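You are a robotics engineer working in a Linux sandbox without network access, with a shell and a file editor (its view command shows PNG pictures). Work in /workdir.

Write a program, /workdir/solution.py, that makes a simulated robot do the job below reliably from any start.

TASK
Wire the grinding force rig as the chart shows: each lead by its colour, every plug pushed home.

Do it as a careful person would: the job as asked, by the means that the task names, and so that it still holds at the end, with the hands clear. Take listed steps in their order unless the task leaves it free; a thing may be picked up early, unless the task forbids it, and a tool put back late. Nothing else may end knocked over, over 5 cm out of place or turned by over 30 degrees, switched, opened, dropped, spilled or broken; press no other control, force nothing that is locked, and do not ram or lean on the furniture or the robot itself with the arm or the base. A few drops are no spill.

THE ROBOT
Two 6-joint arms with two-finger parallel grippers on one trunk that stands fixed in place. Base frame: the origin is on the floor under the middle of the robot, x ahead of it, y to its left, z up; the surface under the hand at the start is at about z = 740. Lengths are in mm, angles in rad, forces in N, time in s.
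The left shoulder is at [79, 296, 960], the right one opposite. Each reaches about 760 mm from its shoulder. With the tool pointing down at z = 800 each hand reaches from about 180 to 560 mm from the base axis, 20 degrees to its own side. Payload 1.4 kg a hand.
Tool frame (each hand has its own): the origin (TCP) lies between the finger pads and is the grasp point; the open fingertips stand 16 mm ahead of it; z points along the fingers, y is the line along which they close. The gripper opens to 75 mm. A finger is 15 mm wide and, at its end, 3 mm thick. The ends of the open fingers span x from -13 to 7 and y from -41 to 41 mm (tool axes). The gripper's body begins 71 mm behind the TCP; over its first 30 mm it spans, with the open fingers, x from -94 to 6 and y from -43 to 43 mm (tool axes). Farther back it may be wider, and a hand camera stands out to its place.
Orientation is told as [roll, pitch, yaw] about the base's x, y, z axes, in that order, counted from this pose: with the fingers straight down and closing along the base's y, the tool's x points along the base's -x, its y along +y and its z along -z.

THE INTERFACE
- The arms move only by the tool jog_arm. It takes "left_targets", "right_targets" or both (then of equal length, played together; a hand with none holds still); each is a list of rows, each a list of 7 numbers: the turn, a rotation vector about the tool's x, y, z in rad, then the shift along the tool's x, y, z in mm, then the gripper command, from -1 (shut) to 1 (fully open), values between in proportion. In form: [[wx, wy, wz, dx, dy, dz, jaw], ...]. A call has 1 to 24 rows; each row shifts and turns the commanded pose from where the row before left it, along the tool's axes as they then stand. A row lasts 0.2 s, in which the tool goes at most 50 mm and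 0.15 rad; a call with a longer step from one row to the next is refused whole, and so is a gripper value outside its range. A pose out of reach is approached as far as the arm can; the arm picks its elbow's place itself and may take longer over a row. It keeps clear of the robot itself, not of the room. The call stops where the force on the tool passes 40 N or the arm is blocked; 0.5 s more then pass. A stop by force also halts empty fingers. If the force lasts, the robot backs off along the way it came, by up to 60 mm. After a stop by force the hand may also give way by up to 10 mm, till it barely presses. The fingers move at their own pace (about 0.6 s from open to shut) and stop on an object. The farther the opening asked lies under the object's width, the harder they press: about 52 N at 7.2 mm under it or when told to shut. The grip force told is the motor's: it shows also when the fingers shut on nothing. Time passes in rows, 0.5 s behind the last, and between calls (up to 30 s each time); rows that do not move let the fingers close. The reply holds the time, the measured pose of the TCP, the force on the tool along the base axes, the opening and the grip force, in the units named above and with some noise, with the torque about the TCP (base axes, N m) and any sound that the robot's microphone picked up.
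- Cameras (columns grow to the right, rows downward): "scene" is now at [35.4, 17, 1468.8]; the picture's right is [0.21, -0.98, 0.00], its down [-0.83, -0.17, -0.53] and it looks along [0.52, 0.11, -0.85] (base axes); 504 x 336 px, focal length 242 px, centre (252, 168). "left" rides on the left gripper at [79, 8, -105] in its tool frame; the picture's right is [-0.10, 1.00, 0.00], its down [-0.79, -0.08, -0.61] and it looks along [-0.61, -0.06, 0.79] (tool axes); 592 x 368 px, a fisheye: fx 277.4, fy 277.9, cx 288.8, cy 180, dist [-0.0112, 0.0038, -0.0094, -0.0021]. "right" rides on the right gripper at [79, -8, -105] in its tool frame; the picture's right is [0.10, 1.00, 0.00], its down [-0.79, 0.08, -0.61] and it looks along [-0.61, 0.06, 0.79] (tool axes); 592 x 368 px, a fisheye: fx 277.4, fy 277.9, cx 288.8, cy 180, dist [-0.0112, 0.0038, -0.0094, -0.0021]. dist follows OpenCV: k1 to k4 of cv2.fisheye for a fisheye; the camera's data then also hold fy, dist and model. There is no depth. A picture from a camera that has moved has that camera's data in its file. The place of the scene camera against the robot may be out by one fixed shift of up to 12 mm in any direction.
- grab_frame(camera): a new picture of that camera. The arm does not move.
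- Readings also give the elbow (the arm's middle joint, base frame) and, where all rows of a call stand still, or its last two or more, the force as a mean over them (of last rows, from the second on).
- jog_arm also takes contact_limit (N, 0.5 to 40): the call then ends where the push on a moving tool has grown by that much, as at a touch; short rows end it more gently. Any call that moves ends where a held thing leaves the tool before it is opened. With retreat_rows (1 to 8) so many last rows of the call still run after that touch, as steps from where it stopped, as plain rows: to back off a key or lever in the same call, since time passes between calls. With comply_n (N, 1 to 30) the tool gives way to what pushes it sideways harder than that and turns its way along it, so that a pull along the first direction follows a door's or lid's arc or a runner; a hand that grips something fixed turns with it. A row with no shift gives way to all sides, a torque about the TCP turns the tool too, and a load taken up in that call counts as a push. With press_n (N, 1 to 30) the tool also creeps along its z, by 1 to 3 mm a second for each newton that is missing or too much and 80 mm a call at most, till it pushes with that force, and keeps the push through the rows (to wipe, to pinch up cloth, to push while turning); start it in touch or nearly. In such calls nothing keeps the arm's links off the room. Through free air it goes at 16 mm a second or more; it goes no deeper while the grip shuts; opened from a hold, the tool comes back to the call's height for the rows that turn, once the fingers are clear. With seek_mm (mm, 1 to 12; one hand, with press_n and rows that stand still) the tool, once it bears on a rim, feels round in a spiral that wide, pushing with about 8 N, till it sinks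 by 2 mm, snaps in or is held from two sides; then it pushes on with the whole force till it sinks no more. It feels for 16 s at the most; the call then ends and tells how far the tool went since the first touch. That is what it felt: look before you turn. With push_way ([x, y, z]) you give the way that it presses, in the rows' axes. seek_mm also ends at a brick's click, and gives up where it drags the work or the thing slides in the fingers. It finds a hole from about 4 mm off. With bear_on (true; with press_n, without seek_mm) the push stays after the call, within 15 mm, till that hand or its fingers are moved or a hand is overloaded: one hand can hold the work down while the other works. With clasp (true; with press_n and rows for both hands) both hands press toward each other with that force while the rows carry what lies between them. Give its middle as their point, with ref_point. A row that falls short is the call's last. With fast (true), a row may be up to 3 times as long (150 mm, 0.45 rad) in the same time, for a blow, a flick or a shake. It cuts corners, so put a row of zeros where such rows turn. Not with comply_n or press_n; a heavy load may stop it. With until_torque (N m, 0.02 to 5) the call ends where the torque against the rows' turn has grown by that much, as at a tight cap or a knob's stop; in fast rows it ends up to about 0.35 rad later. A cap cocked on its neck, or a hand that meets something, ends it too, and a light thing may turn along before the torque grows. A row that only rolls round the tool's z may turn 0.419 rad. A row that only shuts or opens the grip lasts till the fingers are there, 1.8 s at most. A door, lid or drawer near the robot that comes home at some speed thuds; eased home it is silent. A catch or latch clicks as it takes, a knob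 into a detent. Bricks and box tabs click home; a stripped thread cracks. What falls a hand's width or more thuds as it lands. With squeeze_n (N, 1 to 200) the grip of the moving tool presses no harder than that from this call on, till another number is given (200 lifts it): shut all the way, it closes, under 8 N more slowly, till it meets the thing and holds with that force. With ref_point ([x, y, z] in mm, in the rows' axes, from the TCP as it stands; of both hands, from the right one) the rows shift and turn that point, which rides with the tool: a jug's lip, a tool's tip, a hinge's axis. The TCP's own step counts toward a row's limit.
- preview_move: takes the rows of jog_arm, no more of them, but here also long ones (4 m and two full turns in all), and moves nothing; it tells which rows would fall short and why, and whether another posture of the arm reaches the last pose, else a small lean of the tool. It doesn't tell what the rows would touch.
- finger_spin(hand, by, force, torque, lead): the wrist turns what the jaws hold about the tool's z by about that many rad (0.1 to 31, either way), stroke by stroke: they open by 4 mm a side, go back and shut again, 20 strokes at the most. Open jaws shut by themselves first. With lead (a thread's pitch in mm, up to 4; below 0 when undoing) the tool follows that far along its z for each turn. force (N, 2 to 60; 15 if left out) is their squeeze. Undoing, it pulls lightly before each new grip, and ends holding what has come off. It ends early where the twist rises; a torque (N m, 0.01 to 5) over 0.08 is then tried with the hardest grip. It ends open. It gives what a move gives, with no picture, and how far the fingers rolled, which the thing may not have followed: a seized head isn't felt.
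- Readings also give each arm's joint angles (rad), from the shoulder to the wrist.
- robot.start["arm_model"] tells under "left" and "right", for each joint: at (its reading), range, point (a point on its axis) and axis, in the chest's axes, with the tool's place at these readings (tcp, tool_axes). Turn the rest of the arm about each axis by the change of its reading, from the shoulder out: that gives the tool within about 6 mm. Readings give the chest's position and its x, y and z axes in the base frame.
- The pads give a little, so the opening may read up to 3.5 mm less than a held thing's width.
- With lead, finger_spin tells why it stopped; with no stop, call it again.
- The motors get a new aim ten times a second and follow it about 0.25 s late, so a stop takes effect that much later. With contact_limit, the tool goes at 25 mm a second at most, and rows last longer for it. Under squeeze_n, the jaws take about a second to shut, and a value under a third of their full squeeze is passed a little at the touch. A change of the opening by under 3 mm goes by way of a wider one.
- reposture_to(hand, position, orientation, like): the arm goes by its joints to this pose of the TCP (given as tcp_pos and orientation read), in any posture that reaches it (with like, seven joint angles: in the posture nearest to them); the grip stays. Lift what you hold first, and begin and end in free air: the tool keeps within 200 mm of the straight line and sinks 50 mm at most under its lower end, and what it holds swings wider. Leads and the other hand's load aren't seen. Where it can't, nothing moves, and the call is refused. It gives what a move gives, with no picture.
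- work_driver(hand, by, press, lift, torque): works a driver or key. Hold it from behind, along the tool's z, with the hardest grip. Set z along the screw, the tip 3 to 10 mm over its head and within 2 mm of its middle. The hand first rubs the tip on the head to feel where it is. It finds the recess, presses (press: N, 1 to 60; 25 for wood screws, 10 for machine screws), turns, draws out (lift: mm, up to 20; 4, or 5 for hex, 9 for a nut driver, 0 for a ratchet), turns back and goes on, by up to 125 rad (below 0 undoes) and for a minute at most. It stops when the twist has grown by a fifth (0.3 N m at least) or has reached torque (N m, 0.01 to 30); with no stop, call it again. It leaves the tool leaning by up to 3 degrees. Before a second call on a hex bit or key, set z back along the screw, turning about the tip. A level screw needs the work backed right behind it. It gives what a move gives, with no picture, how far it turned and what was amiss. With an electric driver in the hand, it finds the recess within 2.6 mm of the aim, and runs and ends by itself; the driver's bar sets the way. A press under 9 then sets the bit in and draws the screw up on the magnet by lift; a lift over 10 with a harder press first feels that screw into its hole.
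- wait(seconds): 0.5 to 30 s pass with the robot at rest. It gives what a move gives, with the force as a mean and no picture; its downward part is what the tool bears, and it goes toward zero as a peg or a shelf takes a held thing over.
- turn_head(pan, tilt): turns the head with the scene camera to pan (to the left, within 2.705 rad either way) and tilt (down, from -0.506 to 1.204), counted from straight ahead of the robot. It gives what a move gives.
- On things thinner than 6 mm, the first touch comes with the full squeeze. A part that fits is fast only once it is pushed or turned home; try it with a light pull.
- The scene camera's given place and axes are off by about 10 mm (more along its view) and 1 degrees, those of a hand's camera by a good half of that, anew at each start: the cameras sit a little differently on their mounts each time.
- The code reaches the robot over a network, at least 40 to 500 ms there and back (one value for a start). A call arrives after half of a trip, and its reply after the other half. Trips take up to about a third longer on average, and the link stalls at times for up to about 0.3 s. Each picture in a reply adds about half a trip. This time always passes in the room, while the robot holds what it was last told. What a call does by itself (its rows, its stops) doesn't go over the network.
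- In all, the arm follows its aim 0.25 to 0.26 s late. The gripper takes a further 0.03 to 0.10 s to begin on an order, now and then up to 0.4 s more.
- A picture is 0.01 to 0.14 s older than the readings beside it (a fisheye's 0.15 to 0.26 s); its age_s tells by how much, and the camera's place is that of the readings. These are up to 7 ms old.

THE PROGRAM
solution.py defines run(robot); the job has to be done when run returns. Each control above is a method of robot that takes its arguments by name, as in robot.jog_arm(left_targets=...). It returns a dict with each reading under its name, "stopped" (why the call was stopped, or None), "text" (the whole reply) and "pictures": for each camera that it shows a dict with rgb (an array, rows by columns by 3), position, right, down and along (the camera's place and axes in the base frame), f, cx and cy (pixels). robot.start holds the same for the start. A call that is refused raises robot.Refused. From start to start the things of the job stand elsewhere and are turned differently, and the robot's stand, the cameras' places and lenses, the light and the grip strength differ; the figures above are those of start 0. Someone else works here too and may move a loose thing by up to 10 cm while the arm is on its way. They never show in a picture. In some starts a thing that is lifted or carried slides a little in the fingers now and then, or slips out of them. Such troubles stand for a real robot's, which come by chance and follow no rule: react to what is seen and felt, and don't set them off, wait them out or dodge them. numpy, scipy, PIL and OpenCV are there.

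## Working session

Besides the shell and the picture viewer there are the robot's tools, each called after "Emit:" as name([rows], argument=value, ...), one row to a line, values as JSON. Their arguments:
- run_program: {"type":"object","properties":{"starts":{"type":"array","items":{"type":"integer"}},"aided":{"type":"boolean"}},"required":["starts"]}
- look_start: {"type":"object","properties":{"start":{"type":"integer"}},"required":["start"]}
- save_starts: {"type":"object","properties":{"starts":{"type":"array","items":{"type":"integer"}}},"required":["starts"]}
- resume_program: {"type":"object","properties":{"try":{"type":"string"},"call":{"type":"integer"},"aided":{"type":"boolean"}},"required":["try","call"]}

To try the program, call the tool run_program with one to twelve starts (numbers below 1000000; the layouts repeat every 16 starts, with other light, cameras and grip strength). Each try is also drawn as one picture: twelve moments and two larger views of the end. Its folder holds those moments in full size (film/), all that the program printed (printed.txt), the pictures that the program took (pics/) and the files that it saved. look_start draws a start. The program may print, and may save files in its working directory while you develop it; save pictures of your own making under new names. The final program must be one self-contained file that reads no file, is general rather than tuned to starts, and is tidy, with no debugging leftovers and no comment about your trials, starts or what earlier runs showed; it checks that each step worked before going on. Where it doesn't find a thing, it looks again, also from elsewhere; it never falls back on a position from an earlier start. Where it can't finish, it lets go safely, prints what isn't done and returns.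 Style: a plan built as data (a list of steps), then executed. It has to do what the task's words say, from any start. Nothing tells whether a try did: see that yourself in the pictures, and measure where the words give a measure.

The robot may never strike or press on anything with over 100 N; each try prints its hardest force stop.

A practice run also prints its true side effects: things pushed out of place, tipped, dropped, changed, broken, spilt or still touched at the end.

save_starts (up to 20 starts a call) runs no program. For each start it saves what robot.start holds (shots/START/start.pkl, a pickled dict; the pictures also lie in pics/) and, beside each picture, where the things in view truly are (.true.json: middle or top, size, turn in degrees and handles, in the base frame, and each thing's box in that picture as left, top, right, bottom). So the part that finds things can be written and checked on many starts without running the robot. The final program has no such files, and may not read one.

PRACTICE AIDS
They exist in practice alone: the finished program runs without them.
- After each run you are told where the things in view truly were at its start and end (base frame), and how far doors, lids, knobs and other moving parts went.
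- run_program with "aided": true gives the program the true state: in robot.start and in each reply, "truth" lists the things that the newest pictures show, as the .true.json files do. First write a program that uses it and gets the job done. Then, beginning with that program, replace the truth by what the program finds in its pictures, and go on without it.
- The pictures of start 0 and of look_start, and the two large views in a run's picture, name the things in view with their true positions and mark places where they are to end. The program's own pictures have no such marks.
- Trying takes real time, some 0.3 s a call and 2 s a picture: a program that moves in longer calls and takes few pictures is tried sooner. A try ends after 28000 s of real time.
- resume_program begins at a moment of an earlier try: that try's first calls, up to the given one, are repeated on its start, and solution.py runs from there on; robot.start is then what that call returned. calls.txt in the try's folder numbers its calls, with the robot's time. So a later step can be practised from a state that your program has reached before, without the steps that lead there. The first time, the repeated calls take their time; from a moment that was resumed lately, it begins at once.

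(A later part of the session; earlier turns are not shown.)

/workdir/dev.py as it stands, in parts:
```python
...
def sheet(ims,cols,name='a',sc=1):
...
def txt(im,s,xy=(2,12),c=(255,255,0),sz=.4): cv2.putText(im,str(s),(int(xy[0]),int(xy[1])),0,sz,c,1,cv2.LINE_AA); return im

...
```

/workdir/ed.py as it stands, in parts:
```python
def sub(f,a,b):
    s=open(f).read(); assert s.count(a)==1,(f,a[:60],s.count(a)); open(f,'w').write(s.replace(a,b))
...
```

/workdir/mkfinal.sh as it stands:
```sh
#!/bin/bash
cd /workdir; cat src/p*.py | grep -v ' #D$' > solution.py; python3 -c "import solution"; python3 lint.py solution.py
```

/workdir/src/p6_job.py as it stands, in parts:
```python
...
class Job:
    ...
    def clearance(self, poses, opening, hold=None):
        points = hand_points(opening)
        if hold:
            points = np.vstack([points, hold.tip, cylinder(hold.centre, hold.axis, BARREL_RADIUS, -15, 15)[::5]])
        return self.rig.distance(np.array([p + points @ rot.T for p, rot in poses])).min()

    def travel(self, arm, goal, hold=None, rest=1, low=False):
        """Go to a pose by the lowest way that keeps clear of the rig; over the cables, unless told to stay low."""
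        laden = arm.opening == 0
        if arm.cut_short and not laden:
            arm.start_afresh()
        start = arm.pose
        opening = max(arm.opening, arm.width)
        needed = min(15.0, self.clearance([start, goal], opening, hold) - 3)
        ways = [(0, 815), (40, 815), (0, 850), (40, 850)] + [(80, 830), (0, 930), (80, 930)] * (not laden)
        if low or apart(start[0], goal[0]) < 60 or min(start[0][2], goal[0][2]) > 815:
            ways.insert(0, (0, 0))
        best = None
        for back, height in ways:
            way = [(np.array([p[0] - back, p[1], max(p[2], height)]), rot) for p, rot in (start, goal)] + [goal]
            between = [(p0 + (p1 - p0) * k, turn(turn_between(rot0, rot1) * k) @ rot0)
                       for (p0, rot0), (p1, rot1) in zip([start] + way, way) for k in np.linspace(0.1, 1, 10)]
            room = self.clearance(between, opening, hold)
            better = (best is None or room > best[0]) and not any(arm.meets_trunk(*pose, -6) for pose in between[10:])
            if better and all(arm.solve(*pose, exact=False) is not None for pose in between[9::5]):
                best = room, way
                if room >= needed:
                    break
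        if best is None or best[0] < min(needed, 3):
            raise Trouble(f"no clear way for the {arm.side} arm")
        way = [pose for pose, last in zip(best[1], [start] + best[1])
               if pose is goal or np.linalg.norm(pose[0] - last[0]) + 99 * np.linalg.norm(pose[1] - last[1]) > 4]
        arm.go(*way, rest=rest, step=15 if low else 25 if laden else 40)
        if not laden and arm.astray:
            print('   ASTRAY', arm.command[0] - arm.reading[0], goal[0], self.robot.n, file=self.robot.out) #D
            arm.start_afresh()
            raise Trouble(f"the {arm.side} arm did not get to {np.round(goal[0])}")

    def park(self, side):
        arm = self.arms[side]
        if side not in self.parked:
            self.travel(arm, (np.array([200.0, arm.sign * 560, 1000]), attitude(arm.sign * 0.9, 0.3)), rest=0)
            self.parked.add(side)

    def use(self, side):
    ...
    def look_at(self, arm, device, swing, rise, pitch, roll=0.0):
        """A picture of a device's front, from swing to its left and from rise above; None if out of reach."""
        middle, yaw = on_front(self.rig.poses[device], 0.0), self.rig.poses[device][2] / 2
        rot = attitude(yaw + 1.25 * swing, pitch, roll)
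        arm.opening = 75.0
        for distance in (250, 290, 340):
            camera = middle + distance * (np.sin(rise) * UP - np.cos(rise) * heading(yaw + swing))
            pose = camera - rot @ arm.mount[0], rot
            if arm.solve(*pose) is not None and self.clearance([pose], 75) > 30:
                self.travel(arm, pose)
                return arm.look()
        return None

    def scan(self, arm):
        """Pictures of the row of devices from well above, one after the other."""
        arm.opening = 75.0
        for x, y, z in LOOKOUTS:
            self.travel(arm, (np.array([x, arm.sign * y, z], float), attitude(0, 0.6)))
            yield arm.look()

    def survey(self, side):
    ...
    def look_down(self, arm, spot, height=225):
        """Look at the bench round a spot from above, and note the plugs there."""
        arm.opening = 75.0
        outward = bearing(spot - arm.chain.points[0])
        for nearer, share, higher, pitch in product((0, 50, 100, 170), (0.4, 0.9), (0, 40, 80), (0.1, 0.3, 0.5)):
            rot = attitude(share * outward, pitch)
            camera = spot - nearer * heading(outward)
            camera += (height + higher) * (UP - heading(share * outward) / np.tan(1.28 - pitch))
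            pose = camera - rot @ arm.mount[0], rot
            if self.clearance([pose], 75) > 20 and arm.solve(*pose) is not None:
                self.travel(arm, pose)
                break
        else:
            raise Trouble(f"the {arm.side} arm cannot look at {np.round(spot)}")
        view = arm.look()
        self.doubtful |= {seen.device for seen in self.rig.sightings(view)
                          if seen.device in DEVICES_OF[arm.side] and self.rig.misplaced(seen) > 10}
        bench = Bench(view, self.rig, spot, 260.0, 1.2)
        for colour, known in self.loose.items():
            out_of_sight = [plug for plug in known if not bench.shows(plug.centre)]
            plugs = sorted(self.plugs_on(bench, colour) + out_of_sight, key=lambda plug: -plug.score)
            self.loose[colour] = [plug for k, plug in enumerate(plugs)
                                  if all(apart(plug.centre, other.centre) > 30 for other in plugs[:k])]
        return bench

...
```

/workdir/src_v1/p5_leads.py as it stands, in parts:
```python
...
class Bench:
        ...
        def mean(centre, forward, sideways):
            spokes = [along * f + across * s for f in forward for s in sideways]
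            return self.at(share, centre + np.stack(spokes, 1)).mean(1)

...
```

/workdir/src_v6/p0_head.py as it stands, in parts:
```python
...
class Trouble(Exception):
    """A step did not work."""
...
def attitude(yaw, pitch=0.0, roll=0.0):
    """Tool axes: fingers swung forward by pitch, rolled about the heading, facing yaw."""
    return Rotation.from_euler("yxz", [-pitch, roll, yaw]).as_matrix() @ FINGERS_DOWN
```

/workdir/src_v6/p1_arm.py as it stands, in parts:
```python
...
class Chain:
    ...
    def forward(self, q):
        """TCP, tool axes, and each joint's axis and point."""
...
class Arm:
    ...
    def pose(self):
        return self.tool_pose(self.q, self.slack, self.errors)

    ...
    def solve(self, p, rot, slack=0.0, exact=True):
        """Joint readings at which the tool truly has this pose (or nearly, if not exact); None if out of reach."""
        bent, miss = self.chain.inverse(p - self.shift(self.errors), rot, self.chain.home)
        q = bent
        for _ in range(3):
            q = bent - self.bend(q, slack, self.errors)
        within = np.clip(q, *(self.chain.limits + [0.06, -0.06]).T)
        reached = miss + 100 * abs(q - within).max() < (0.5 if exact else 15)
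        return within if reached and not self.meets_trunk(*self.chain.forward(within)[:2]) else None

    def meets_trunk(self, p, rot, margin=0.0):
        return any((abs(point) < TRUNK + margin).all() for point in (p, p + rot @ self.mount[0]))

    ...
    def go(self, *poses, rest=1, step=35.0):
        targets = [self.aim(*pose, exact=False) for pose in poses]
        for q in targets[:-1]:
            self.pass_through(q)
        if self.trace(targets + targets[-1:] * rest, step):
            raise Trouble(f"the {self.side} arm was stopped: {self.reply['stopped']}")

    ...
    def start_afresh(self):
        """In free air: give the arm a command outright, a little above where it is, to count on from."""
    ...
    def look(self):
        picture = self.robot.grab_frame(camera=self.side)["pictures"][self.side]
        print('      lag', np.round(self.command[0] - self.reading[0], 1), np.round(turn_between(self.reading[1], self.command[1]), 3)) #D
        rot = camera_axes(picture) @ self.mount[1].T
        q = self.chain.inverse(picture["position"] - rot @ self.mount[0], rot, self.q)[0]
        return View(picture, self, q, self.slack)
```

```bash
cd /workdir; python3 - <<'E'
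from ed import *
f='src/p1_arm.py'
sub(f,'''        return within if reached and not self.meets_trunk(*self.chain.forward(within)[:2]) else None
''','''        clear = not self.meets_trunk(*self.chain.forward(within)[:2]) and not self.meets_trunk(p, rot, -6)
        return within if reached and clear else None
''')
f='src/p6_job.py'
sub(f,'''    def travel(self, arm, goal, hold=None, rest=1, low=False):
        """Go to a pose by the lowest way that keeps clear of the rig; over the cables, unless told to stay low."""
        laden = arm.opening == 0
        if arm.cut_short and not laden:
            arm.start_afresh()
        start = arm.pose
        opening = max(arm.opening, arm.width)
        needed = min(15.0, self.clearance([start, goal], opening, hold) - 3)
        ways = [(0, 815), (40, 815), (0, 850), (40, 850)] + [(80, 830), (0, 930), (80, 930)] * (not laden)
''','''    def way_to(self, arm, goal, hold=None, low=False):
        """The lowest way to a pose that keeps clear of the rig, over the cables unless told to stay low; or None."""
        start, opening = arm.pose, max(arm.opening, arm.width)
        needed = min(15.0, self.clearance([start, goal], opening, hold) - 3)
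        ways = [(0, 815), (40, 815), (0, 850), (40, 850)] + [(80, 830), (0, 930), (80, 930)] * (arm.opening > 0)
''')
sub(f,'''        if best is None or best[0] < min(needed, 3):
            raise Trouble(f"no clear way for the {arm.side} arm")
        way = [pose for pose, last in zip(best[1], [start] + best[1])
               if pose is goal or np.linalg.norm(pose[0] - last[0]) + 99 * np.linalg.norm(pose[1] - last[1]) > 4]
        arm.go(''','''        if best is None or best[0] < min(needed, 3):
            return None
        return [pose for pose, last in zip(best[1], [start] + best[1])
                if pose is goal or np.linalg.norm(pose[0] - last[0]) + 99 * np.linalg.norm(pose[1] - last[1]) > 4]

    def can_go(self, arm, pose, room):
        return self.clearance([pose], arm.opening) > room and arm.solve(*pose) is not None and self.way_to(arm, pose)

    def travel(self, arm, goal, hold=None, rest=1, low=False):
        laden = arm.opening == 0
        if arm.cut_short and not laden:
            arm.start_afresh()
        way = self.way_to(arm, goal, hold, low)
        if not way:
            raise Trouble(f"no clear way for the {arm.side} arm")
        arm.go(''')
sub(f,"if arm.solve(*pose) is not None and self.clearance([pose], 75) > 30:","if self.can_go(arm, pose, 30):")
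sub(f,"if self.clearance([pose], 75) > 20 and arm.solve(*pose) is not None:","if self.can_go(arm, pose, 20):")
sub(f,'''            self.travel(arm, (np.array([x, arm.sign * y, z], float), attitude(0, 0.6)))
            yield arm.look()
''','''            pose = np.array([x, arm.sign * y, z], float), attitude(0, 0.6)
            if self.can_go(arm, pose, 20):
                self.travel(arm, pose)
                yield arm.look()
''')
E
sed -n '/def way_to/,/def park/p' src/p6_job.py; ./mkfinal.sh
```

```text
    def way_to(self, arm, goal, hold=None, low=False):
        """The lowest way to a pose that keeps clear of the rig, over the cables unless told to stay low; or None."""
        start, opening = arm.pose, max(arm.opening, arm.width)
        needed = min(15.0, self.clearance([start, goal], opening, hold) - 3)
        ways = [(0, 815), (40, 815), (0, 850), (40, 850)] + [(80, 830), (0, 930), (80, 930)] * (arm.opening > 0)
        if low or apart(start[0], goal[0]) < 60 or min(start[0][2], goal[0][2]) > 815:
            ways.insert(0, (0, 0))
        best = None
        for back, height in ways:
            way = [(np.array([p[0] - back, p[1], max(p[2], height)]), rot) for p, rot in (start, goal)] + [goal]
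            between = [(p0 + (p1 - p0) * k, turn(turn_between(rot0, rot1) * k) @ rot0)
                       for (p0, rot0), (p1, rot1) in zip([start] + way, way) for k in np.linspace(0.1, 1, 10)]
            room = self.clearance(between, opening, hold)
            better = (best is None or room > best[0]) and not any(arm.meets_trunk(*pose, -6) for pose in between[10:])
            if better and all(arm.solve(*pose, exact=False) is not None for pose in between[9::5]):
                best = room, way
                if room >= needed:
                    break
        if best is None or best[0] < min(needed, 3):
            return None
        return [pose for pose, last in zip(best[1], [start] + best[1])
                if pose is goal or np.linalg.norm(pose[0] - last[0]) + 99 * np.linalg.norm(pose[1] - last[1]) > 4]

    def can_go(self, arm, pose, room):
        return self.clearance([pose], arm.opening) > room and arm.solve(*pose) is not None and self.way_to(arm, pose)

    def travel(self, arm, goal, hold=None, rest=1, low=False):
        laden = arm.opening == 0
        if arm.cut_short and not laden:
            arm.start_afresh()
        way = self.way_to(arm, goal, hold, low)
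        if not way:
            raise Trouble(f"no clear way for the {arm.side} arm")
        arm.go(*way, rest=rest, step=15 if low else 25 if laden else 40)
        if not laden and arm.astray:
            print('   ASTRAY', arm.command[0] - arm.reading[0], goal[0], self.robot.n, file=self.robot.out) #D
            arm.start_afresh()
            raise Trouble(f"the {arm.side} arm did not get to {np.round(goal[0])}")

    def park(self, side):
unused attr set()
undefined set()
1642 lines
```

Emit:
run_program(starts=[86,90,91,92,93,94,95,96,97,98,99,102])

```text
start 86: the program ran to its end; ended at 1124 s after 910 calls; force stops 0; side effects: none; picture: runs/059_start86/film.png
truly, at the start (base frame, mm): red lead middle [431.0, 126.0, 742.0]; red plug middle [437.0, 331.0, 746.0], turned -2.0 degrees; red plug middle [425.0, -78.0, 746.0], turned -2.0 degrees; green lead middle [302.0, 29.0, 743.0]; green plug middle [360.0, 222.0, 749.0], turned 18.0 degrees; green plug middle [244.0, -163.0, 746.0], turned -17.0 degrees; blue lead middle [340.0, 201.0, 743.0]; blue plug middle [382.0, 395.0, 746.0], turned -7.0 degrees; blue plug middle [345.0, 14.0, 747.0], turned 17.0 degrees; white lead middle [416.0, -351.0, 742.0]; white plug middle [418.0, -207.0, 746.0], turned 0.0 degrees; white plug middle [414.0, -496.0, 746.0], turned -1.0 degrees; yellow lead middle [419.0, -356.0, 744.0]; yellow plug middle [367.0, -220.0, 746.0], turned 16.0 degrees; yellow plug middle [477.0, -490.0, 746.0], turned 21.0 degrees; logger middle [505.0, -238.0, 782.0], turned -91.0 degrees
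truly, at the end (base frame, mm): red lead middle [381.0, 134.0, 758.0]; red plug middle [490.0, 269.0, 780.0], turned -70.0 degrees; red plug middle [449.0, 23.0, 779.0], turned 96.0 degrees; green lead middle [390.0, 91.0, 763.0]; green plug middle [504.0, 226.0, 780.0], turned -72.0 degrees; green plug middle [451.0, -22.0, 780.0], turned 94.0 degrees; blue lead middle [379.0, 118.0, 761.0]; blue plug middle [519.0, 184.0, 780.0], turned -71.0 degrees; blue plug middle [446.0, 68.0, 780.0], turned 93.0 degrees; white lead middle [339.0, -194.0, 764.0]; white plug middle [391.0, -213.0, 746.0], turned 98.0 degrees; white plug middle [437.0, -205.0, 780.0], turned 89.0 degrees; yellow lead middle [360.0, -342.0, 773.0]; yellow plug middle [439.0, -275.0, 780.0], turned -89.0 degrees; yellow plug middle [429.0, -396.0, 780.0], turned -90.0 degrees; heat probe middle [495.0, -394.0, 803.0], turned -88.0 degrees
connect white: the fingers missed the white lead
connect white: no end of the white lead can be taken
connect white: no end of the white lead can be taken
connect white: no end of the white lead can be taken
connect white: no end of the white lead can be taken
connect white: no end of the white lead can be taken
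connect white: no end of the white lead can be taken
connect white: no end of the white lead can be taken
connect white: no end of the white lead can be taken
connect white: no end of the white lead can be taken
connect white: no end of the white lead can be taken
connect white: no end of the white lead can be taken
Not done: the white lead is not in socket OUT of the amplifier.

start 90: the program ran to its end; ended at 386 s after 274 calls; force stops 0; side effects: none; picture: runs/059_start90/film.png
truly, at the start (base frame, mm): red lead middle [448.0, 226.0, 744.0]; red plug middle [448.0, 432.0, 746.0], turned -6.0 degrees; red plug middle [457.0, 21.0, 746.0], turned 0.0 degrees; green lead middle [454.0, 316.0, 742.0]; green plug middle [495.0, 516.0, 746.0], turned -10.0 degrees; green plug middle [423.0, 115.0, 746.0], turned -10.0 degrees; blue lead middle [295.0, 154.0, 742.0]; blue plug middle [296.0, 358.0, 746.0], turned 1.0 degrees; blue plug middle [262.0, -49.0, 746.0], turned -17.0 degrees; white lead middle [354.0, -152.0, 742.0]; white plug middle [350.0, -7.0, 746.0], turned 2.0 degrees; white plug middle [357.0, -297.0, 746.0], turned 1.0 degrees; yellow lead middle [303.0, -80.0, 742.0]; yellow plug middle [304.0, 65.0, 746.0], turned 0.0 degrees; yellow plug middle [302.0, -224.0, 746.0], turned 0.0 degrees; amplifier middle [603.0, 77.0, 782.0], turned -87.0 degrees
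truly, at the end (base frame, mm): red lead middle [448.0, 226.0, 744.0]; red plug middle [448.0, 432.0, 746.0], turned -6.0 degrees; red plug middle [457.0, 21.0, 746.0], turned 0.0 degrees; green lead middle [454.0, 316.0, 742.0]; green plug middle [495.0, 516.0, 746.0], turned -10.0 degrees; green plug middle [423.0, 115.0, 746.0], turned -10.0 degrees; blue lead middle [295.0, 154.0, 742.0]; blue plug middle [296.0, 358.0, 746.0], turned 1.0 degrees; blue plug middle [262.0, -49.0, 746.0], turned -17.0 degrees; white lead middle [449.0, -83.0, 770.0]; white plug middle [502.0, -9.0, 780.0], turned -85.0 degrees; yellow lead middle [467.0, -245.0, 770.0]; yellow plug middle [546.0, -185.0, 780.0], turned -87.0 degrees; yellow plug middle [547.0, -291.0, 780.0], turned 94.0 degrees
survey left: not found: amplifier, force plate
survey left: not found: amplifier, force plate
survey left: not found: amplifier, force plate
Not done: the red lead is not in socket X of the force plate.
Not done: the red lead is not in socket B of the amplifier.
Not done: the green lead is not in socket Y of the force plate.
Not done: the green lead is not in socket C of the amplifier.
Not done: the blue lead is not in socket Z of the force plate.
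Not done: the blue lead is not in socket A of the amplifier.

start 91: the program ran to its end; ended at 668 s after 478 calls; force stops 0; side effects: none; picture: runs/059_start91/film.png
truly, at the start (base frame, mm): red lead middle [488.0, 279.0, 742.0]; red plug middle [504.0, 483.0, 746.0], turned -5.0 degrees; red plug middle [472.0, 75.0, 746.0], turned -5.0 degrees; green lead middle [380.0, 244.0, 742.0]; green plug middle [432.0, 442.0, 746.0], turned -15.0 degrees; green plug middle [346.0, 45.0, 746.0], turned -3.0 degrees; blue lead middle [322.0, 171.0, 742.0]; blue plug middle [319.0, 376.0, 746.0], turned 1.0 degrees; blue plug middle [325.0, -34.0, 746.0], turned 1.0 degrees; white lead middle [473.0, -140.0, 742.0]; white plug middle [457.0, 4.0, 746.0], turned 6.0 degrees; white plug middle [489.0, -284.0, 746.0], turned 6.0 degrees; yellow lead middle [336.0, -178.0, 742.0]; yellow plug middle [375.0, -38.0, 746.0], turned -16.0 degrees; yellow plug middle [296.0, -317.0, 746.0], turned -16.0 degrees; force plate middle [596.0, 332.0, 789.0], turned -76.0 degrees
truly, at the end (base frame, mm): red lead middle [419.0, 220.0, 757.0]; red plug middle [517.0, 359.0, 779.0], turned -66.0 degrees; red plug middle [494.0, 105.0, 779.0], turned 102.0 degrees; green lead middle [428.0, 174.0, 761.0]; green plug middle [528.0, 315.0, 779.0], turned -72.0 degrees; green plug middle [501.0, 61.0, 780.0], turned 100.0 degrees; blue lead middle [409.0, 196.0, 760.0]; blue plug middle [539.0, 272.0, 780.0], turned -74.0 degrees; blue plug middle [488.0, 150.0, 780.0], turned 101.0 degrees; white lead middle [442.0, -75.0, 771.0]; white plug middle [526.0, -102.0, 780.0], turned 82.0 degrees; yellow lead middle [453.0, -239.0, 769.0]; yellow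 plug middle [518.0, -172.0, 780.0], turned -93.0 degrees; yellow plug middle [539.0, -295.0, 780.0], turned 85.0 degrees

start 92: the program ran to its end; ended at 617 s after 477 calls; force stops 0; side effects: none; picture: runs/059_start92/film.png
truly, at the start (base frame, mm): red lead middle [482.0, 223.0, 742.0]; red plug middle [501.0, 427.0, 746.0], turned -5.0 degrees; red plug middle [464.0, 19.0, 746.0], turned -5.0 degrees; green lead middle [399.0, 138.0, 742.0]; green plug middle [326.0, 325.0, 746.0], turned 24.0 degrees; green plug middle [435.0, -63.0, 746.0], turned 6.0 degrees; blue lead middle [394.0, 247.0, 744.0]; blue plug middle [400.0, 450.0, 746.0], turned -4.0 degrees; blue plug middle [376.0, 43.0, 746.0], turned -8.0 degrees; white lead middle [472.0, -335.0, 742.0]; white plug middle [460.0, -191.0, 746.0], turned 5.0 degrees; white plug middle [484.0, -479.0, 746.0], turned 5.0 degrees; yellow lead middle [334.0, -269.0, 742.0]; yellow plug middle [321.0, -124.0, 746.0], turned 5.0 degrees; yellow plug middle [346.0, -413.0, 746.0], turned 5.0 degrees; logger middle [590.0, -239.0, 782.0], turned -87.0 degrees
truly, at the end (base frame, mm): red lead middle [408.0, 119.0, 759.0]; red plug middle [515.0, 248.0, 780.0], turned -72.0 degrees; red plug middle [485.0, 17.0, 780.0], turned 96.0 degrees; green lead middle [414.0, 77.0, 765.0]; green plug middle [528.0, 205.0, 780.0], turned -72.0 degrees; green plug middle [488.0, -28.0, 780.0], turned 94.0 degrees; blue lead middle [406.0, 103.0, 759.0]; blue plug middle [541.0, 162.0, 780.0], turned -73.0 degrees; blue plug middle [481.0, 61.0, 780.0], turned 96.0 degrees; white lead middle [428.0, -172.0, 768.0]; white plug middle [493.0, -98.0, 779.0], turned -82.0 degrees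; white plug middle [513.0, -209.0, 780.0], turned 97.0 degrees; yellow lead middle [444.0, -331.0, 766.0]; yellow plug middle [517.0, -279.0, 779.0], turned -81.0 degrees; yellow plug middle [529.0, -377.0, 780.0], turned 72.0 degrees

start 93: the program ran to its end; ended at 780 s after 587 calls; force stops 2, the hardest at 40 N; side effects: none; picture: runs/059_start93/film.png
truly, at the start (base frame, mm): red lead middle [439.0, 369.0, 742.0]; red plug middle [445.0, 574.0, 746.0], turned -2.0 degrees; red plug middle [433.0, 165.0, 746.0], turned -2.0 degrees; green lead middle [337.0, 218.0, 742.0]; green plug middle [381.0, 417.0, 746.0], turned -12.0 degrees; green plug middle [293.0, 18.0, 746.0], turned -12.0 degrees; blue lead middle [236.0, 218.0, 742.0]; blue plug middle [242.0, 423.0, 746.0], turned -1.0 degrees; blue plug middle [231.0, 13.0, 746.0], turned -2.0 degrees; white lead middle [394.0, -63.0, 742.0]; white plug middle [407.0, 81.0, 746.0], turned -5.0 degrees; white plug middle [382.0, -207.0, 746.0], turned -5.0 degrees; yellow lead middle [316.0, -102.0, 742.0]; yellow plug middle [357.0, 37.0, 746.0], turned -16.0 degrees; yellow plug middle [276.0, -241.0, 746.0], turned -16.0 degrees; logger middle [564.0, -75.0, 782.0], turned -87.0 degrees
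truly, at the end (base frame, mm): red lead middle [364.0, 273.0, 758.0]; red plug middle [467.0, 398.0, 780.0], turned -61.0 degrees; red plug middle [454.0, 184.0, 780.0], turned 91.0 degrees; green lead middle [375.0, 232.0, 762.0]; green plug middle [488.0, 359.0, 780.0], turned -61.0 degrees; green plug middle [452.0, 139.0, 780.0], turned 90.0 degrees; blue lead middle [377.0, 265.0, 763.0]; blue plug middle [509.0, 319.0, 780.0], turned -63.0 degrees; blue plug middle [456.0, 229.0, 780.0], turned 90.0 degrees; white lead middle [395.0, -4.0, 769.0]; white plug middle [450.0, 70.0, 780.0], turned -92.0 degrees; white plug middle [487.0, -43.0, 780.0], turned 95.0 degrees; yellow lead middle [444.0, -189.0, 768.0]; yellow plug middle [490.0, -113.0, 780.0], turned -89.0 degrees; yellow plug middle [541.0, -230.0, 780.0], turned 80.0 degrees; force plate middle [550.0, 391.0, 789.0], turned -62.0 degrees
connect blue: the left arm did not get to [226.  25. 794.]
connect blue: the left arm did not get to [228.  26. 794.]
connect blue: the left arm was stopped: stopped in row 1 (left hand): the force on the tool passed its limit at 40 N (the readings are from after the stop); the commanded pose is now the measured one
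connect blue: the left arm was stopped: stopped in row 1 (left hand): the force on the tool passed its limit at 40 N (the readings are from after the stop); the commanded pose is now the measured one

start 94: the program ran to its end; ended at 781 s after 521 calls; force stops 0; side effects: none; picture: runs/059_start94/film.png
truly, at the start (base frame, mm): red lead middle [465.0, 372.0, 742.0]; red plug middle [473.0, 576.0, 746.0], turned -2.0 degrees; red plug middle [457.0, 167.0, 746.0], turned -2.0 degrees; green lead middle [483.0, 296.0, 742.0]; green plug middle [503.0, 500.0, 746.0], turned -6.0 degrees; green plug middle [463.0, 93.0, 746.0], turned -6.0 degrees; blue lead middle [393.0, 287.0, 742.0]; blue plug middle [380.0, 492.0, 746.0], turned 4.0 degrees; blue plug middle [406.0, 83.0, 746.0], turned 4.0 degrees; white lead middle [470.0, -188.0, 742.0]; white plug middle [482.0, -44.0, 746.0], turned -4.0 degrees; white plug middle [459.0, -333.0, 746.0], turned -5.0 degrees; yellow lead middle [445.0, -119.0, 742.0]; yellow plug middle [462.0, 25.0, 746.0], turned -6.0 degrees; yellow plug middle [429.0, -263.0, 746.0], turned -6.0 degrees; logger middle [574.0, -89.0, 782.0], turned -93.0 degrees
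truly, at the end (base frame, mm): red lead middle [432.0, 313.0, 757.0]; red plug middle [533.0, 441.0, 779.0], turned -93.0 degrees; red plug middle [495.0, 179.0, 780.0], turned 94.0 degrees; green lead middle [429.0, 264.0, 761.0]; green plug middle [527.0, 396.0, 780.0], turned -93.0 degrees; green plug middle [497.0, 134.0, 780.0], turned 93.0 degrees; blue lead middle [402.0, 284.0, 760.0]; blue plug middle [521.0, 352.0, 780.0], turned -95.0 degrees; blue plug middle [493.0, 224.0, 780.0], turned 93.0 degrees; white lead middle [424.0, -7.0, 772.0]; white plug middle [499.0, 64.0, 780.0], turned -87.0 degrees; white plug middle [501.0, -50.0, 780.0], turned 88.0 degrees; yellow lead middle [421.0, -196.0, 769.0]; yellow plug middle [497.0, -120.0, 780.0], turned -90.0 degrees; yellow plug middle [491.0, -260.0, 780.0], turned 89.0 degrees

start 95: the program ran to its end; ended at 634 s after 502 calls; force stops 0; side effects: none; picture: runs/059_start95/film.png
truly, at the start (base frame, mm): red lead middle [414.0, 251.0, 742.0]; red plug middle [408.0, 456.0, 746.0], turned 2.0 degrees; red plug middle [420.0, 47.0, 746.0], turned 2.0 degrees; green lead middle [298.0, 135.0, 744.0]; green plug middle [255.0, 326.0, 747.0], turned 23.0 degrees; green plug middle [305.0, -67.0, 746.0], turned 4.0 degrees; blue lead middle [307.0, 298.0, 742.0]; blue plug middle [342.0, 497.0, 746.0], turned -9.0 degrees; blue plug middle [254.0, 101.0, 746.0], turned -12.0 degrees; white lead middle [299.0, -100.0, 742.0]; white plug middle [318.0, 42.0, 746.0], turned -10.0 degrees; white plug middle [266.0, -242.0, 746.0], turned -10.0 degrees; yellow lead middle [359.0, -178.0, 742.0]; yellow plug middle [403.0, -40.0, 746.0], turned -18.0 degrees; yellow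 plug middle [316.0, -316.0, 746.0], turned -18.0 degrees; logger middle [522.0, -129.0, 782.0], turned -94.0 degrees
truly, at the end (base frame, mm): red lead middle [384.0, 225.0, 758.0]; red plug middle [500.0, 344.0, 780.0], turned -71.0 degrees; red plug middle [460.0, 130.0, 780.0], turned 93.0 degrees; green lead middle [391.0, 183.0, 762.0]; green plug middle [514.0, 301.0, 780.0], turned -72.0 degrees; green plug middle [460.0, 86.0, 780.0], turned 92.0 degrees; blue lead middle [388.0, 215.0, 762.0]; blue plug middle [527.0, 258.0, 780.0], turned -74.0 degrees; blue plug middle [459.0, 175.0, 780.0], turned 92.0 degrees; white lead middle [377.0, -43.0, 771.0]; white plug middle [461.0, 16.0, 780.0], turned -89.0 degrees; white plug middle [450.0, -88.0, 780.0], turned 85.0 degrees; yellow lead middle [380.0, -241.0, 770.0]; yellow plug middle [444.0, -158.0, 780.0], turned -92.0 degrees; yellow plug middle [458.0, -306.0, 780.0], turned 98.0 degrees
connect green: the left arm did not get to [240. 369. 794.]
connect green: the left arm did not get to [240. 369. 794.]

start 96: the program ran to its end; ended at 641 s after 468 calls; force stops 0; side effects: none; picture: runs/059_start96/film.png
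truly, at the start (base frame, mm): red lead middle [459.0, 341.0, 742.0]; red plug middle [459.0, 546.0, 746.0], turned 0.0 degrees; red plug middle [459.0, 136.0, 746.0], turned 0.0 degrees; green lead middle [328.0, 187.0, 742.0]; green plug middle [307.0, 390.0, 746.0], turned 4.0 degrees; green plug middle [345.0, -16.0, 746.0], turned 6.0 degrees; blue lead middle [339.0, 290.0, 744.0]; blue plug middle [382.0, 482.0, 746.0], turned 0.0 degrees; blue plug middle [305.0, 99.0, 746.0], turned 6.0 degrees; white lead middle [439.0, -79.0, 750.0]; white plug middle [423.0, 65.0, 746.0], turned 6.0 degrees; white plug middle [454.0, -223.0, 747.0], turned 5.0 degrees; yellow lead middle [452.0, -172.0, 742.0]; yellow plug middle [447.0, -27.0, 746.0], turned 2.0 degrees; yellow plug middle [458.0, -317.0, 746.0], turned 2.0 degrees; logger middle [558.0, -77.0, 782.0], turned -84.0 degrees
truly, at the end (base frame, mm): red lead middle [434.0, 308.0, 758.0]; red plug middle [543.0, 435.0, 779.0], turned -90.0 degrees; red plug middle [485.0, 171.0, 780.0], turned 95.0 degrees; green lead middle [430.0, 258.0, 769.0]; green plug middle [539.0, 390.0, 780.0], turned -92.0 degrees; green plug middle [488.0, 126.0, 780.0], turned 97.0 degrees; blue lead middle [404.0, 280.0, 758.0]; blue plug middle [534.0, 346.0, 780.0], turned -92.0 degrees; blue plug middle [482.0, 215.0, 780.0], turned 96.0 degrees; white lead middle [411.0, -9.0, 782.0]; white plug middle [493.0, 56.0, 780.0], turned -83.0 degrees; white plug middle [480.0, -50.0, 780.0], turned -85.0 degrees; yellow lead middle [412.0, -190.0, 767.0]; yellow plug middle [486.0, -119.0, 779.0], turned -80.0 degrees; yellow plug middle [491.0, -246.0, 779.0], turned 80.0 degrees

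start 97: the program ran to its end; ended at 640 s after 473 calls; force stops 0; side effects: none; picture: runs/059_start97/film.png
truly, at the start (base frame, mm): red lead middle [427.0, 315.0, 742.0]; red plug middle [432.0, 519.0, 746.0], turned -1.0 degrees; red plug middle [422.0, 110.0, 746.0], turned -1.0 degrees; green lead middle [379.0, 282.0, 742.0]; green plug middle [395.0, 486.0, 746.0], turned -4.0 degrees; green plug middle [364.0, 77.0, 746.0], turned -4.0 degrees; blue lead middle [292.0, 309.0, 742.0]; blue plug middle [285.0, 514.0, 746.0], turned 2.0 degrees; blue plug middle [299.0, 104.0, 746.0], turned 2.0 degrees; white lead middle [438.0, -154.0, 742.0]; white plug middle [418.0, -11.0, 746.0], turned 8.0 degrees; white plug middle [459.0, -298.0, 746.0], turned 8.0 degrees; yellow lead middle [345.0, -163.0, 742.0]; yellow plug middle [335.0, -19.0, 746.0], turned 4.0 degrees; yellow plug middle [355.0, -307.0, 746.0], turned 4.0 degrees; logger middle [536.0, -85.0, 782.0], turned -90.0 degrees
truly, at the end (base frame, mm): red lead middle [420.0, 321.0, 758.0]; red plug middle [528.0, 440.0, 780.0], turned -108.0 degrees; red plug middle [468.0, 178.0, 780.0], turned 83.0 degrees; green lead middle [407.0, 277.0, 760.0]; green plug middle [513.0, 398.0, 780.0], turned -108.0 degrees; green plug middle [461.0, 133.0, 779.0], turned 84.0 degrees; blue lead middle [382.0, 299.0, 759.0]; blue plug middle [498.0, 355.0, 780.0], turned -108.0 degrees; blue plug middle [474.0, 222.0, 779.0], turned 87.0 degrees; white lead middle [380.0, -3.0, 770.0]; white plug middle [450.0, 63.0, 780.0], turned -98.0 degrees; white plug middle [461.0, -50.0, 780.0], turned 89.0 degrees; yellow lead middle [408.0, -195.0, 768.0]; yellow plug middle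 [460.0, -120.0, 780.0], turned -89.0 degrees; yellow plug middle [501.0, -240.0, 780.0], turned 81.0 degrees; worn cup wheel middle [376.0, -890.0, 760.0], turned -90.0 degrees

start 98: the program ran to its end; ended at 532 s after 455 calls; force stops 0; side effects: none; picture: runs/059_start98/film.png
truly, at the start (base frame, mm): red lead middle [485.0, 125.0, 742.0]; red plug middle [510.0, 328.0, 746.0], turned -7.0 degrees; red plug middle [460.0, -78.0, 746.0], turned -7.0 degrees; green lead middle [432.0, 111.0, 742.0]; green plug middle [443.0, 316.0, 746.0], turned -3.0 degrees; green plug middle [421.0, -93.0, 746.0], turned -3.0 degrees; blue lead middle [348.0, 86.0, 742.0]; blue plug middle [326.0, 289.0, 746.0], turned 6.0 degrees; blue plug middle [369.0, -118.0, 746.0], turned 6.0 degrees; white lead middle [505.0, -380.0, 742.0]; white plug middle [537.0, -239.0, 746.0], turned -13.0 degrees; white plug middle [472.0, -521.0, 746.0], turned -13.0 degrees; yellow lead middle [399.0, -392.0, 742.0]; yellow plug middle [416.0, -248.0, 746.0], turned -7.0 degrees; yellow plug middle [381.0, -536.0, 746.0], turned -7.0 degrees; logger middle [644.0, -274.0, 782.0], turned -85.0 degrees
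truly, at the end (base frame, mm): red lead middle [421.0, 72.0, 759.0]; red plug middle [512.0, 202.0, 779.0], turned -79.0 degrees; red plug middle [519.0, -30.0, 779.0], turned 94.0 degrees; green lead middle [424.0, 28.0, 760.0]; green plug middle [519.0, 157.0, 779.0], turned -75.0 degrees; green plug middle [519.0, -75.0, 780.0], turned 93.0 degrees; blue lead middle [417.0, 46.0, 760.0]; blue plug middle [528.0, 113.0, 780.0], turned -77.0 degrees; blue plug middle [520.0, 15.0, 780.0], turned 92.0 degrees; white lead middle [470.0, -201.0, 769.0]; white plug middle [518.0, -144.0, 780.0], turned -90.0 degrees; white plug middle [566.0, -246.0, 780.0], turned 98.0 degrees; yellow lead middle [473.0, -382.0, 768.0]; yellow plug middle [572.0, -315.0, 780.0], turned -84.0 degrees; yellow plug middle [518.0, -450.0, 780.0], turned 106.0 degrees

start 99: the program ran to its end; ended at 645 s after 502 calls; force stops 0; side effects: none; picture: runs/059_start99/film.png
truly, at the start (base frame, mm): red lead middle [442.0, 271.0, 742.0]; red plug middle [450.0, 476.0, 746.0], turned -2.0 degrees; red plug middle [434.0, 67.0, 746.0], turned -2.0 degrees; green lead middle [390.0, 301.0, 742.0]; green plug middle [404.0, 505.0, 746.0], turned -4.0 degrees; green plug middle [376.0, 97.0, 746.0], turned -4.0 degrees; blue lead middle [274.0, 222.0, 742.0]; blue plug middle [241.0, 424.0, 746.0], turned 9.0 degrees; blue plug middle [307.0, 20.0, 746.0], turned 9.0 degrees; white lead middle [339.0, -137.0, 746.0]; white plug middle [358.0, 6.0, 746.0], turned -8.0 degrees; white plug middle [319.0, -281.0, 746.0], turned -8.0 degrees; yellow lead middle [358.0, -255.0, 742.0]; yellow plug middle [356.0, -111.0, 746.0], turned 1.0 degrees; yellow plug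 middle [359.0, -400.0, 746.0], turned 1.0 degrees; force plate middle [559.0, 321.0, 789.0], turned -84.0 degrees
truly, at the end (base frame, mm): red lead middle [377.0, 240.0, 758.0]; red plug middle [485.0, 359.0, 780.0], turned -82.0 degrees; red plug middle [460.0, 133.0, 780.0], turned 89.0 degrees; green lead middle [378.0, 195.0, 761.0]; green plug middle [489.0, 314.0, 780.0], turned -82.0 degrees; green plug middle [458.0, 88.0, 780.0], turned 89.0 degrees; blue lead middle [370.0, 215.0, 760.0]; blue plug middle [494.0, 269.0, 780.0], turned -82.0 degrees; blue plug middle [463.0, 178.0, 780.0], turned 89.0 degrees; white lead middle [375.0, -30.0, 773.0]; white plug middle [454.0, 18.0, 780.0], turned -90.0 degrees; white plug middle [451.0, -88.0, 780.0], turned 85.0 degrees; yellow lead middle [366.0, -215.0, 767.0]; yellow plug middle [442.0, -157.0, 779.0], turned -91.0 degrees; yellow plug middle [445.0, -271.0, 779.0], turned 79.0 degrees

start 102: the program ran to its end; ended at 625 s after 514 calls; force stops 1, the hardest at 40 N; side effects: none; picture: runs/059_start102/film.png
truly, at the start (base frame, mm): red lead middle [431.0, 126.0, 742.0]; red plug middle [437.0, 331.0, 746.0], turned -2.0 degrees; red plug middle [425.0, -78.0, 746.0], turned -2.0 degrees; green lead middle [302.0, 29.0, 743.0]; green plug middle [360.0, 222.0, 749.0], turned 18.0 degrees; green plug middle [244.0, -163.0, 746.0], turned -17.0 degrees; blue lead middle [340.0, 201.0, 743.0]; blue plug middle [382.0, 395.0, 746.0], turned -7.0 degrees; blue plug middle [345.0, 14.0, 747.0], turned 17.0 degrees; white lead middle [416.0, -351.0, 742.0]; white plug middle [418.0, -207.0, 746.0], turned 0.0 degrees; white plug middle [414.0, -496.0,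 746.0], turned -1.0 degrees; yellow lead middle [419.0, -356.0, 744.0]; yellow plug middle [367.0, -220.0, 746.0], turned 16.0 degrees; yellow plug middle [477.0, -490.0, 746.0], turned 21.0 degrees; logger middle [505.0, -238.0, 782.0], turned -91.0 degrees
truly, at the end (base frame, mm): red lead middle [381.0, 134.0, 759.0]; red plug middle [490.0, 269.0, 780.0], turned -69.0 degrees; red plug middle [449.0, 23.0, 780.0], turned 94.0 degrees; green lead middle [388.0, 92.0, 767.0]; green plug middle [504.0, 226.0, 780.0], turned -71.0 degrees; green plug middle [451.0, -22.0, 780.0], turned 90.0 degrees; blue lead middle [379.0, 119.0, 759.0]; blue plug middle [519.0, 184.0, 780.0], turned -71.0 degrees; blue plug middle [446.0, 68.0, 780.0], turned 93.0 degrees; white lead middle [409.0, -124.0, 774.0]; white plug middle [456.0, -92.0, 780.0], turned 94.0 degrees; white plug middle [430.0, -202.0, 780.0], turned 90.0 degrees; yellow lead middle [361.0, -351.0, 768.0]; yellow plug middle [429.0, -272.0, 780.0], turned -90.0 degrees; yellow plug middle [430.0, -398.0, 780.0], turned -90.0 degrees; heat probe middle [495.0, -395.0, 803.0], turned -87.0 degrees
```

```bash
cd /workdir; sed -n 1,50p runs/059_start90/calls.txt | tr '\n' ';'; python3 - <<'E'
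from dev import *
fs=sorted(glob.glob('runs/059_start90/pics/*left.png'),key=lambda f:int(os.path.basename(f).split('_')[0]))
print([os.path.basename(f) for f in fs])
sheet([txt(np.ascontiguousarray(cv2.imread(f)[::-1,::-1,::-1]),os.path.basename(f)) for f in fs[:6]],3,sc=.9)
E
```

```text
1 3.5 s jog_arm;2 6.0 s jog_arm;3 6.2 s grab_frame;4 8.9 s jog_arm;5 9.1 s grab_frame;6 11.2 s jog_arm;7 11.4 s grab_frame;8 13.9 s jog_arm;9 14.1 s grab_frame;10 17.7 s jog_arm;11 17.9 s grab_frame;12 20.6 s jog_arm;13 20.8 s grab_frame;14 22.9 s jog_arm;15 23.1 s grab_frame;16 25.8 s jog_arm;17 26.0 s grab_frame;18 28.1 s jog_arm;19 28.3 s grab_frame;20 30.8 s jog_arm;21 30.9 s grab_frame;22 34.7 s jog_arm;23 34.9 s grab_frame;24 37.6 s jog_arm;25 37.8 s grab_frame;26 39.8 s jog_arm;27 40.0 s grab_frame;28 42.7 s jog_arm;29 42.9 s grab_frame;30 45.0 s jog_arm;31 45.2 s grab_frame;32 47.7 s jog_arm;33 47.9 s grab_frame;34 51.6 s jog_arm;35 51.8 s grab_frame;36 54.5 s jog_arm;37 54.7 s grab_frame;38 57.2 s jog_arm;39 57.4 s grab_frame;40 60.2 s jog_arm;41 60.4 s grab_frame;42 63.1 s jog_arm;43 63.3 s grab_frame;44 65.8 s jog_arm;45 68.4 s jog_arm;46 68.5 s grab_frame;47 71.3 s jog_arm;48 71.5 s grab_frame;49 74.8 s jog_arm;50 75.0 s grab_frame;['000_left.png', '004_left.png', '006_left.png', '009_left.png', '011_left.png', '014_left.png', '016_left.png', '019_left.png', '021_left.png', '024_left.png', '026_left.png', '029_left.png', '031_left.png', '034_left.png', '036_left.png', '039_left.png', '041_left.png', '044_left.png', '046_left.png', '049_left.png', '051_left.png', '054_left.png']
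```

View /workdir/v/a.png

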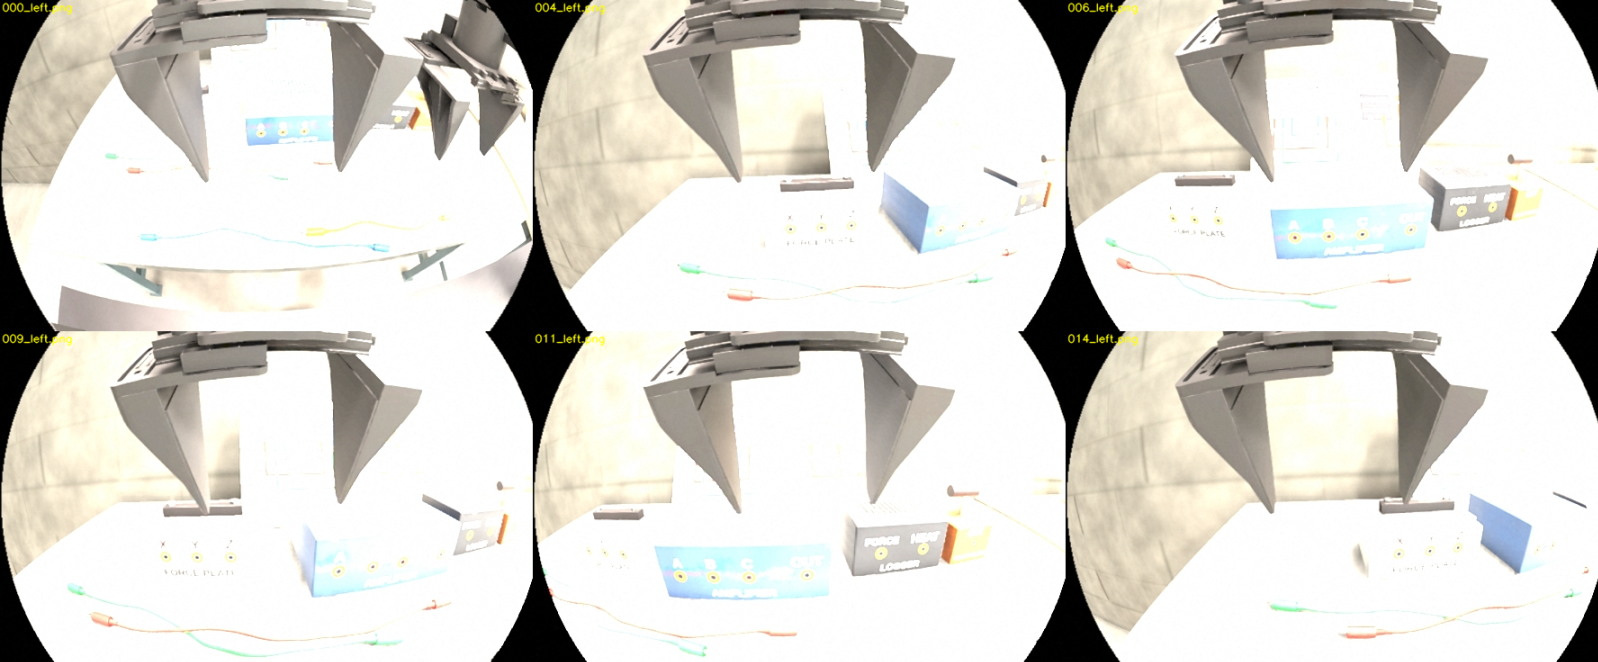

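```bash
cd /workdir; ls shots | tr '\n' ' '; cat runs/059_start90/pics/004_left.json | head -c 900; echo; cat > t_exp.py <<'E'
from dev import *
seen={}
for d in glob.glob('runs/*_start*')+glob.glob('shots/*'):
    s=int(re.findall(r'\d+',d)[-1])
    if s in seen or not os.path.exists(d+'/pics/000_left.png'): continue
    row=[]
    for c in ('left','right','scene'):
        im=cv2.imread(f'{d}/pics/000_{c}.png'); g=im[60:-20,120:-120].reshape(-1,3)
        row+= [np.median(g.mean(1)), (g.min(1)>245).mean()*100]
    seen[s]=row
A=np.array([[s]+r for s,r in seen.items()]); print(len(A))
print(A[np.argsort(-np.maximum(A[:,1],A[:,3]))][:8].round(0)); print(A[np.argsort(np.minimum(A[:,1],A[:,3]))][:5].round(0))
print(np.percentile(A[:,[1,3]],[5,25,50,75,95]))
E
python3 t_exp.py; python3 - <<'E'
from dev import *
d='runs/059_start90/pics/'
fs=sorted(glob.glob(d+'*right.png'),key=lambda f:int(os.path.basename(f).split('_')[0]))
sheet([cv2.imread(d+'000_scene.png')[:,:,::-1]]+[txt(np.ascontiguousarray(cv2.imread(f)[::-1,::-1,::-1]),os.path.basename(f)) for f in fs[:2]+[d+'049_left.png',d+'051_left.png',d+'054_left.png']],3,sc=.9)
E
```

```text
0 1 10 1000 11 12 13 14 15 2 20001 3 333334 4 5 54321 6 7 777779 8 9 912345 {"position": [237.1, 357.7, 970.2], "right": [0.075, 0.9952, 0.0633], "down": [0.2883, -0.0824, 0.954], "along": [0.9546, -0.0533, -0.2931], "f": 277.4, "cx": 288.8, "cy": 180.0, "fy": 277.9, "dist": [-0.0112, 0.0038, -0.0094, -0.0021], "model": "fisheye", "age_s": 0.192}
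92
[[ 90. 254.  66.  84.   0.  68.   0.]
 [ 46. 113.   0. 151.   0. 103.   0.]
 [ 42. 108.   0. 151.   3.  98.   4.]
 [  7. 114.   0. 145.   0.  96.   2.]
 [  5. 121.   0. 138.   0. 104.   3.]
 [  1. 132.   0. 137.   0.  98.   0.]
 [ 56. 122.   0. 134.   3. 113.   4.]
 [ 20. 114.   0. 134.   0. 106.   4.]]
[[17. 51.  0. 62.  0. 55.  0.]
 [24. 55.  0. 61.  0. 68.  0.]
 [94. 83.  0. 58.  0. 66.  0.]
 [ 6. 58.  0. 60.  0. 68.  0.]
 [68. 59.  0. 67.  0. 50.  0.]]
[ 62.82  82.33  96.83 111.58 131.9 ]
```

View /workdir/v/a.png

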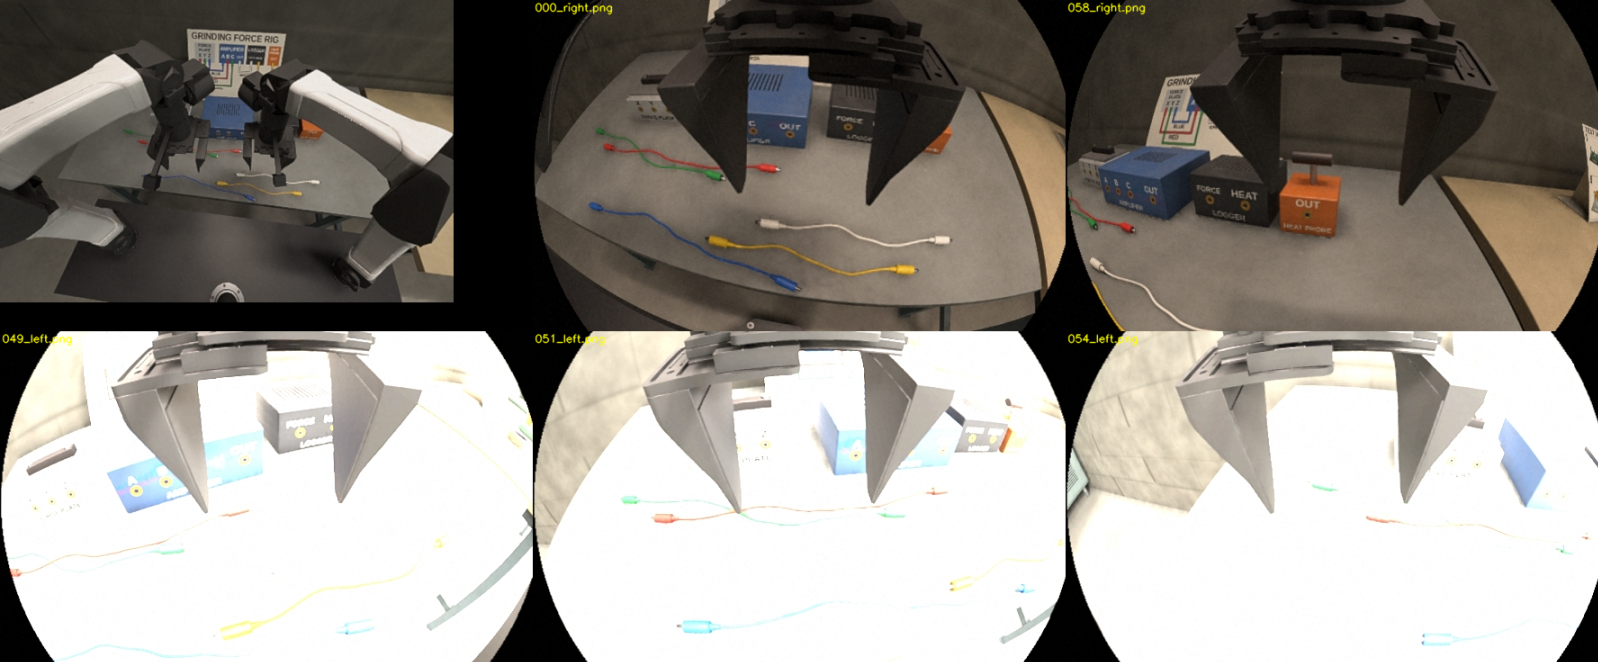

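Emit:
save_starts(starts=[5000,5001,5002,5003,5004,5005,5006,5007,5008,5009,5010,5011,5012,5013,5014,5015,5016,5017,5018,5019])

```text
shots/5000: start.pkl, pics/000_scene.true.json, pics/000_right.true.json, pics/000_left.true.json
shots/5001: start.pkl, pics/000_scene.true.json, pics/000_right.true.json, pics/000_left.true.json
shots/5002: start.pkl, pics/000_scene.true.json, pics/000_right.true.json, pics/000_left.true.json
shots/5003: start.pkl, pics/000_scene.true.json, pics/000_right.true.json, pics/000_left.true.json
shots/5004: start.pkl, pics/000_scene.true.json, pics/000_right.true.json, pics/000_left.true.json
shots/5005: start.pkl, pics/000_scene.true.json, pics/000_right.true.json, pics/000_left.true.json
shots/5006: start.pkl, pics/000_scene.true.json, pics/000_right.true.json, pics/000_left.true.json
shots/5007: start.pkl, pics/000_scene.true.json, pics/000_right.true.json, pics/000_left.true.json
shots/5008: start.pkl, pics/000_scene.true.json, pics/000_right.true.json, pics/000_left.true.json
shots/5009: start.pkl, pics/000_scene.true.json, pics/000_right.true.json, pics/000_left.true.json
shots/5010: start.pkl, pics/000_scene.true.json, pics/000_right.true.json, pics/000_left.true.json
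shots/5011: start.pkl, pics/000_scene.true.json, pics/000_right.true.json, pics/000_left.true.json
shots/5012: start.pkl, pics/000_scene.true.json, pics/000_right.true.json, pics/000_left.true.json
shots/5013: start.pkl, pics/000_scene.true.json, pics/000_right.true.json, pics/000_left.true.json
shots/5014: start.pkl, pics/000_scene.true.json, pics/000_right.true.json, pics/000_left.true.json
shots/5015: start.pkl, pics/000_scene.true.json, pics/000_right.true.json, pics/000_left.true.json
shots/5016: start.pkl, pics/000_scene.true.json, pics/000_right.true.json, pics/000_left.true.json
shots/5017: start.pkl, pics/000_scene.true.json, pics/000_right.true.json, pics/000_left.true.json
shots/5018: start.pkl, pics/000_scene.true.json, pics/000_right.true.json, pics/000_left.true.json
shots/5019: start.pkl, pics/000_scene.true.json, pics/000_right.true.json, pics/000_left.true.json
```

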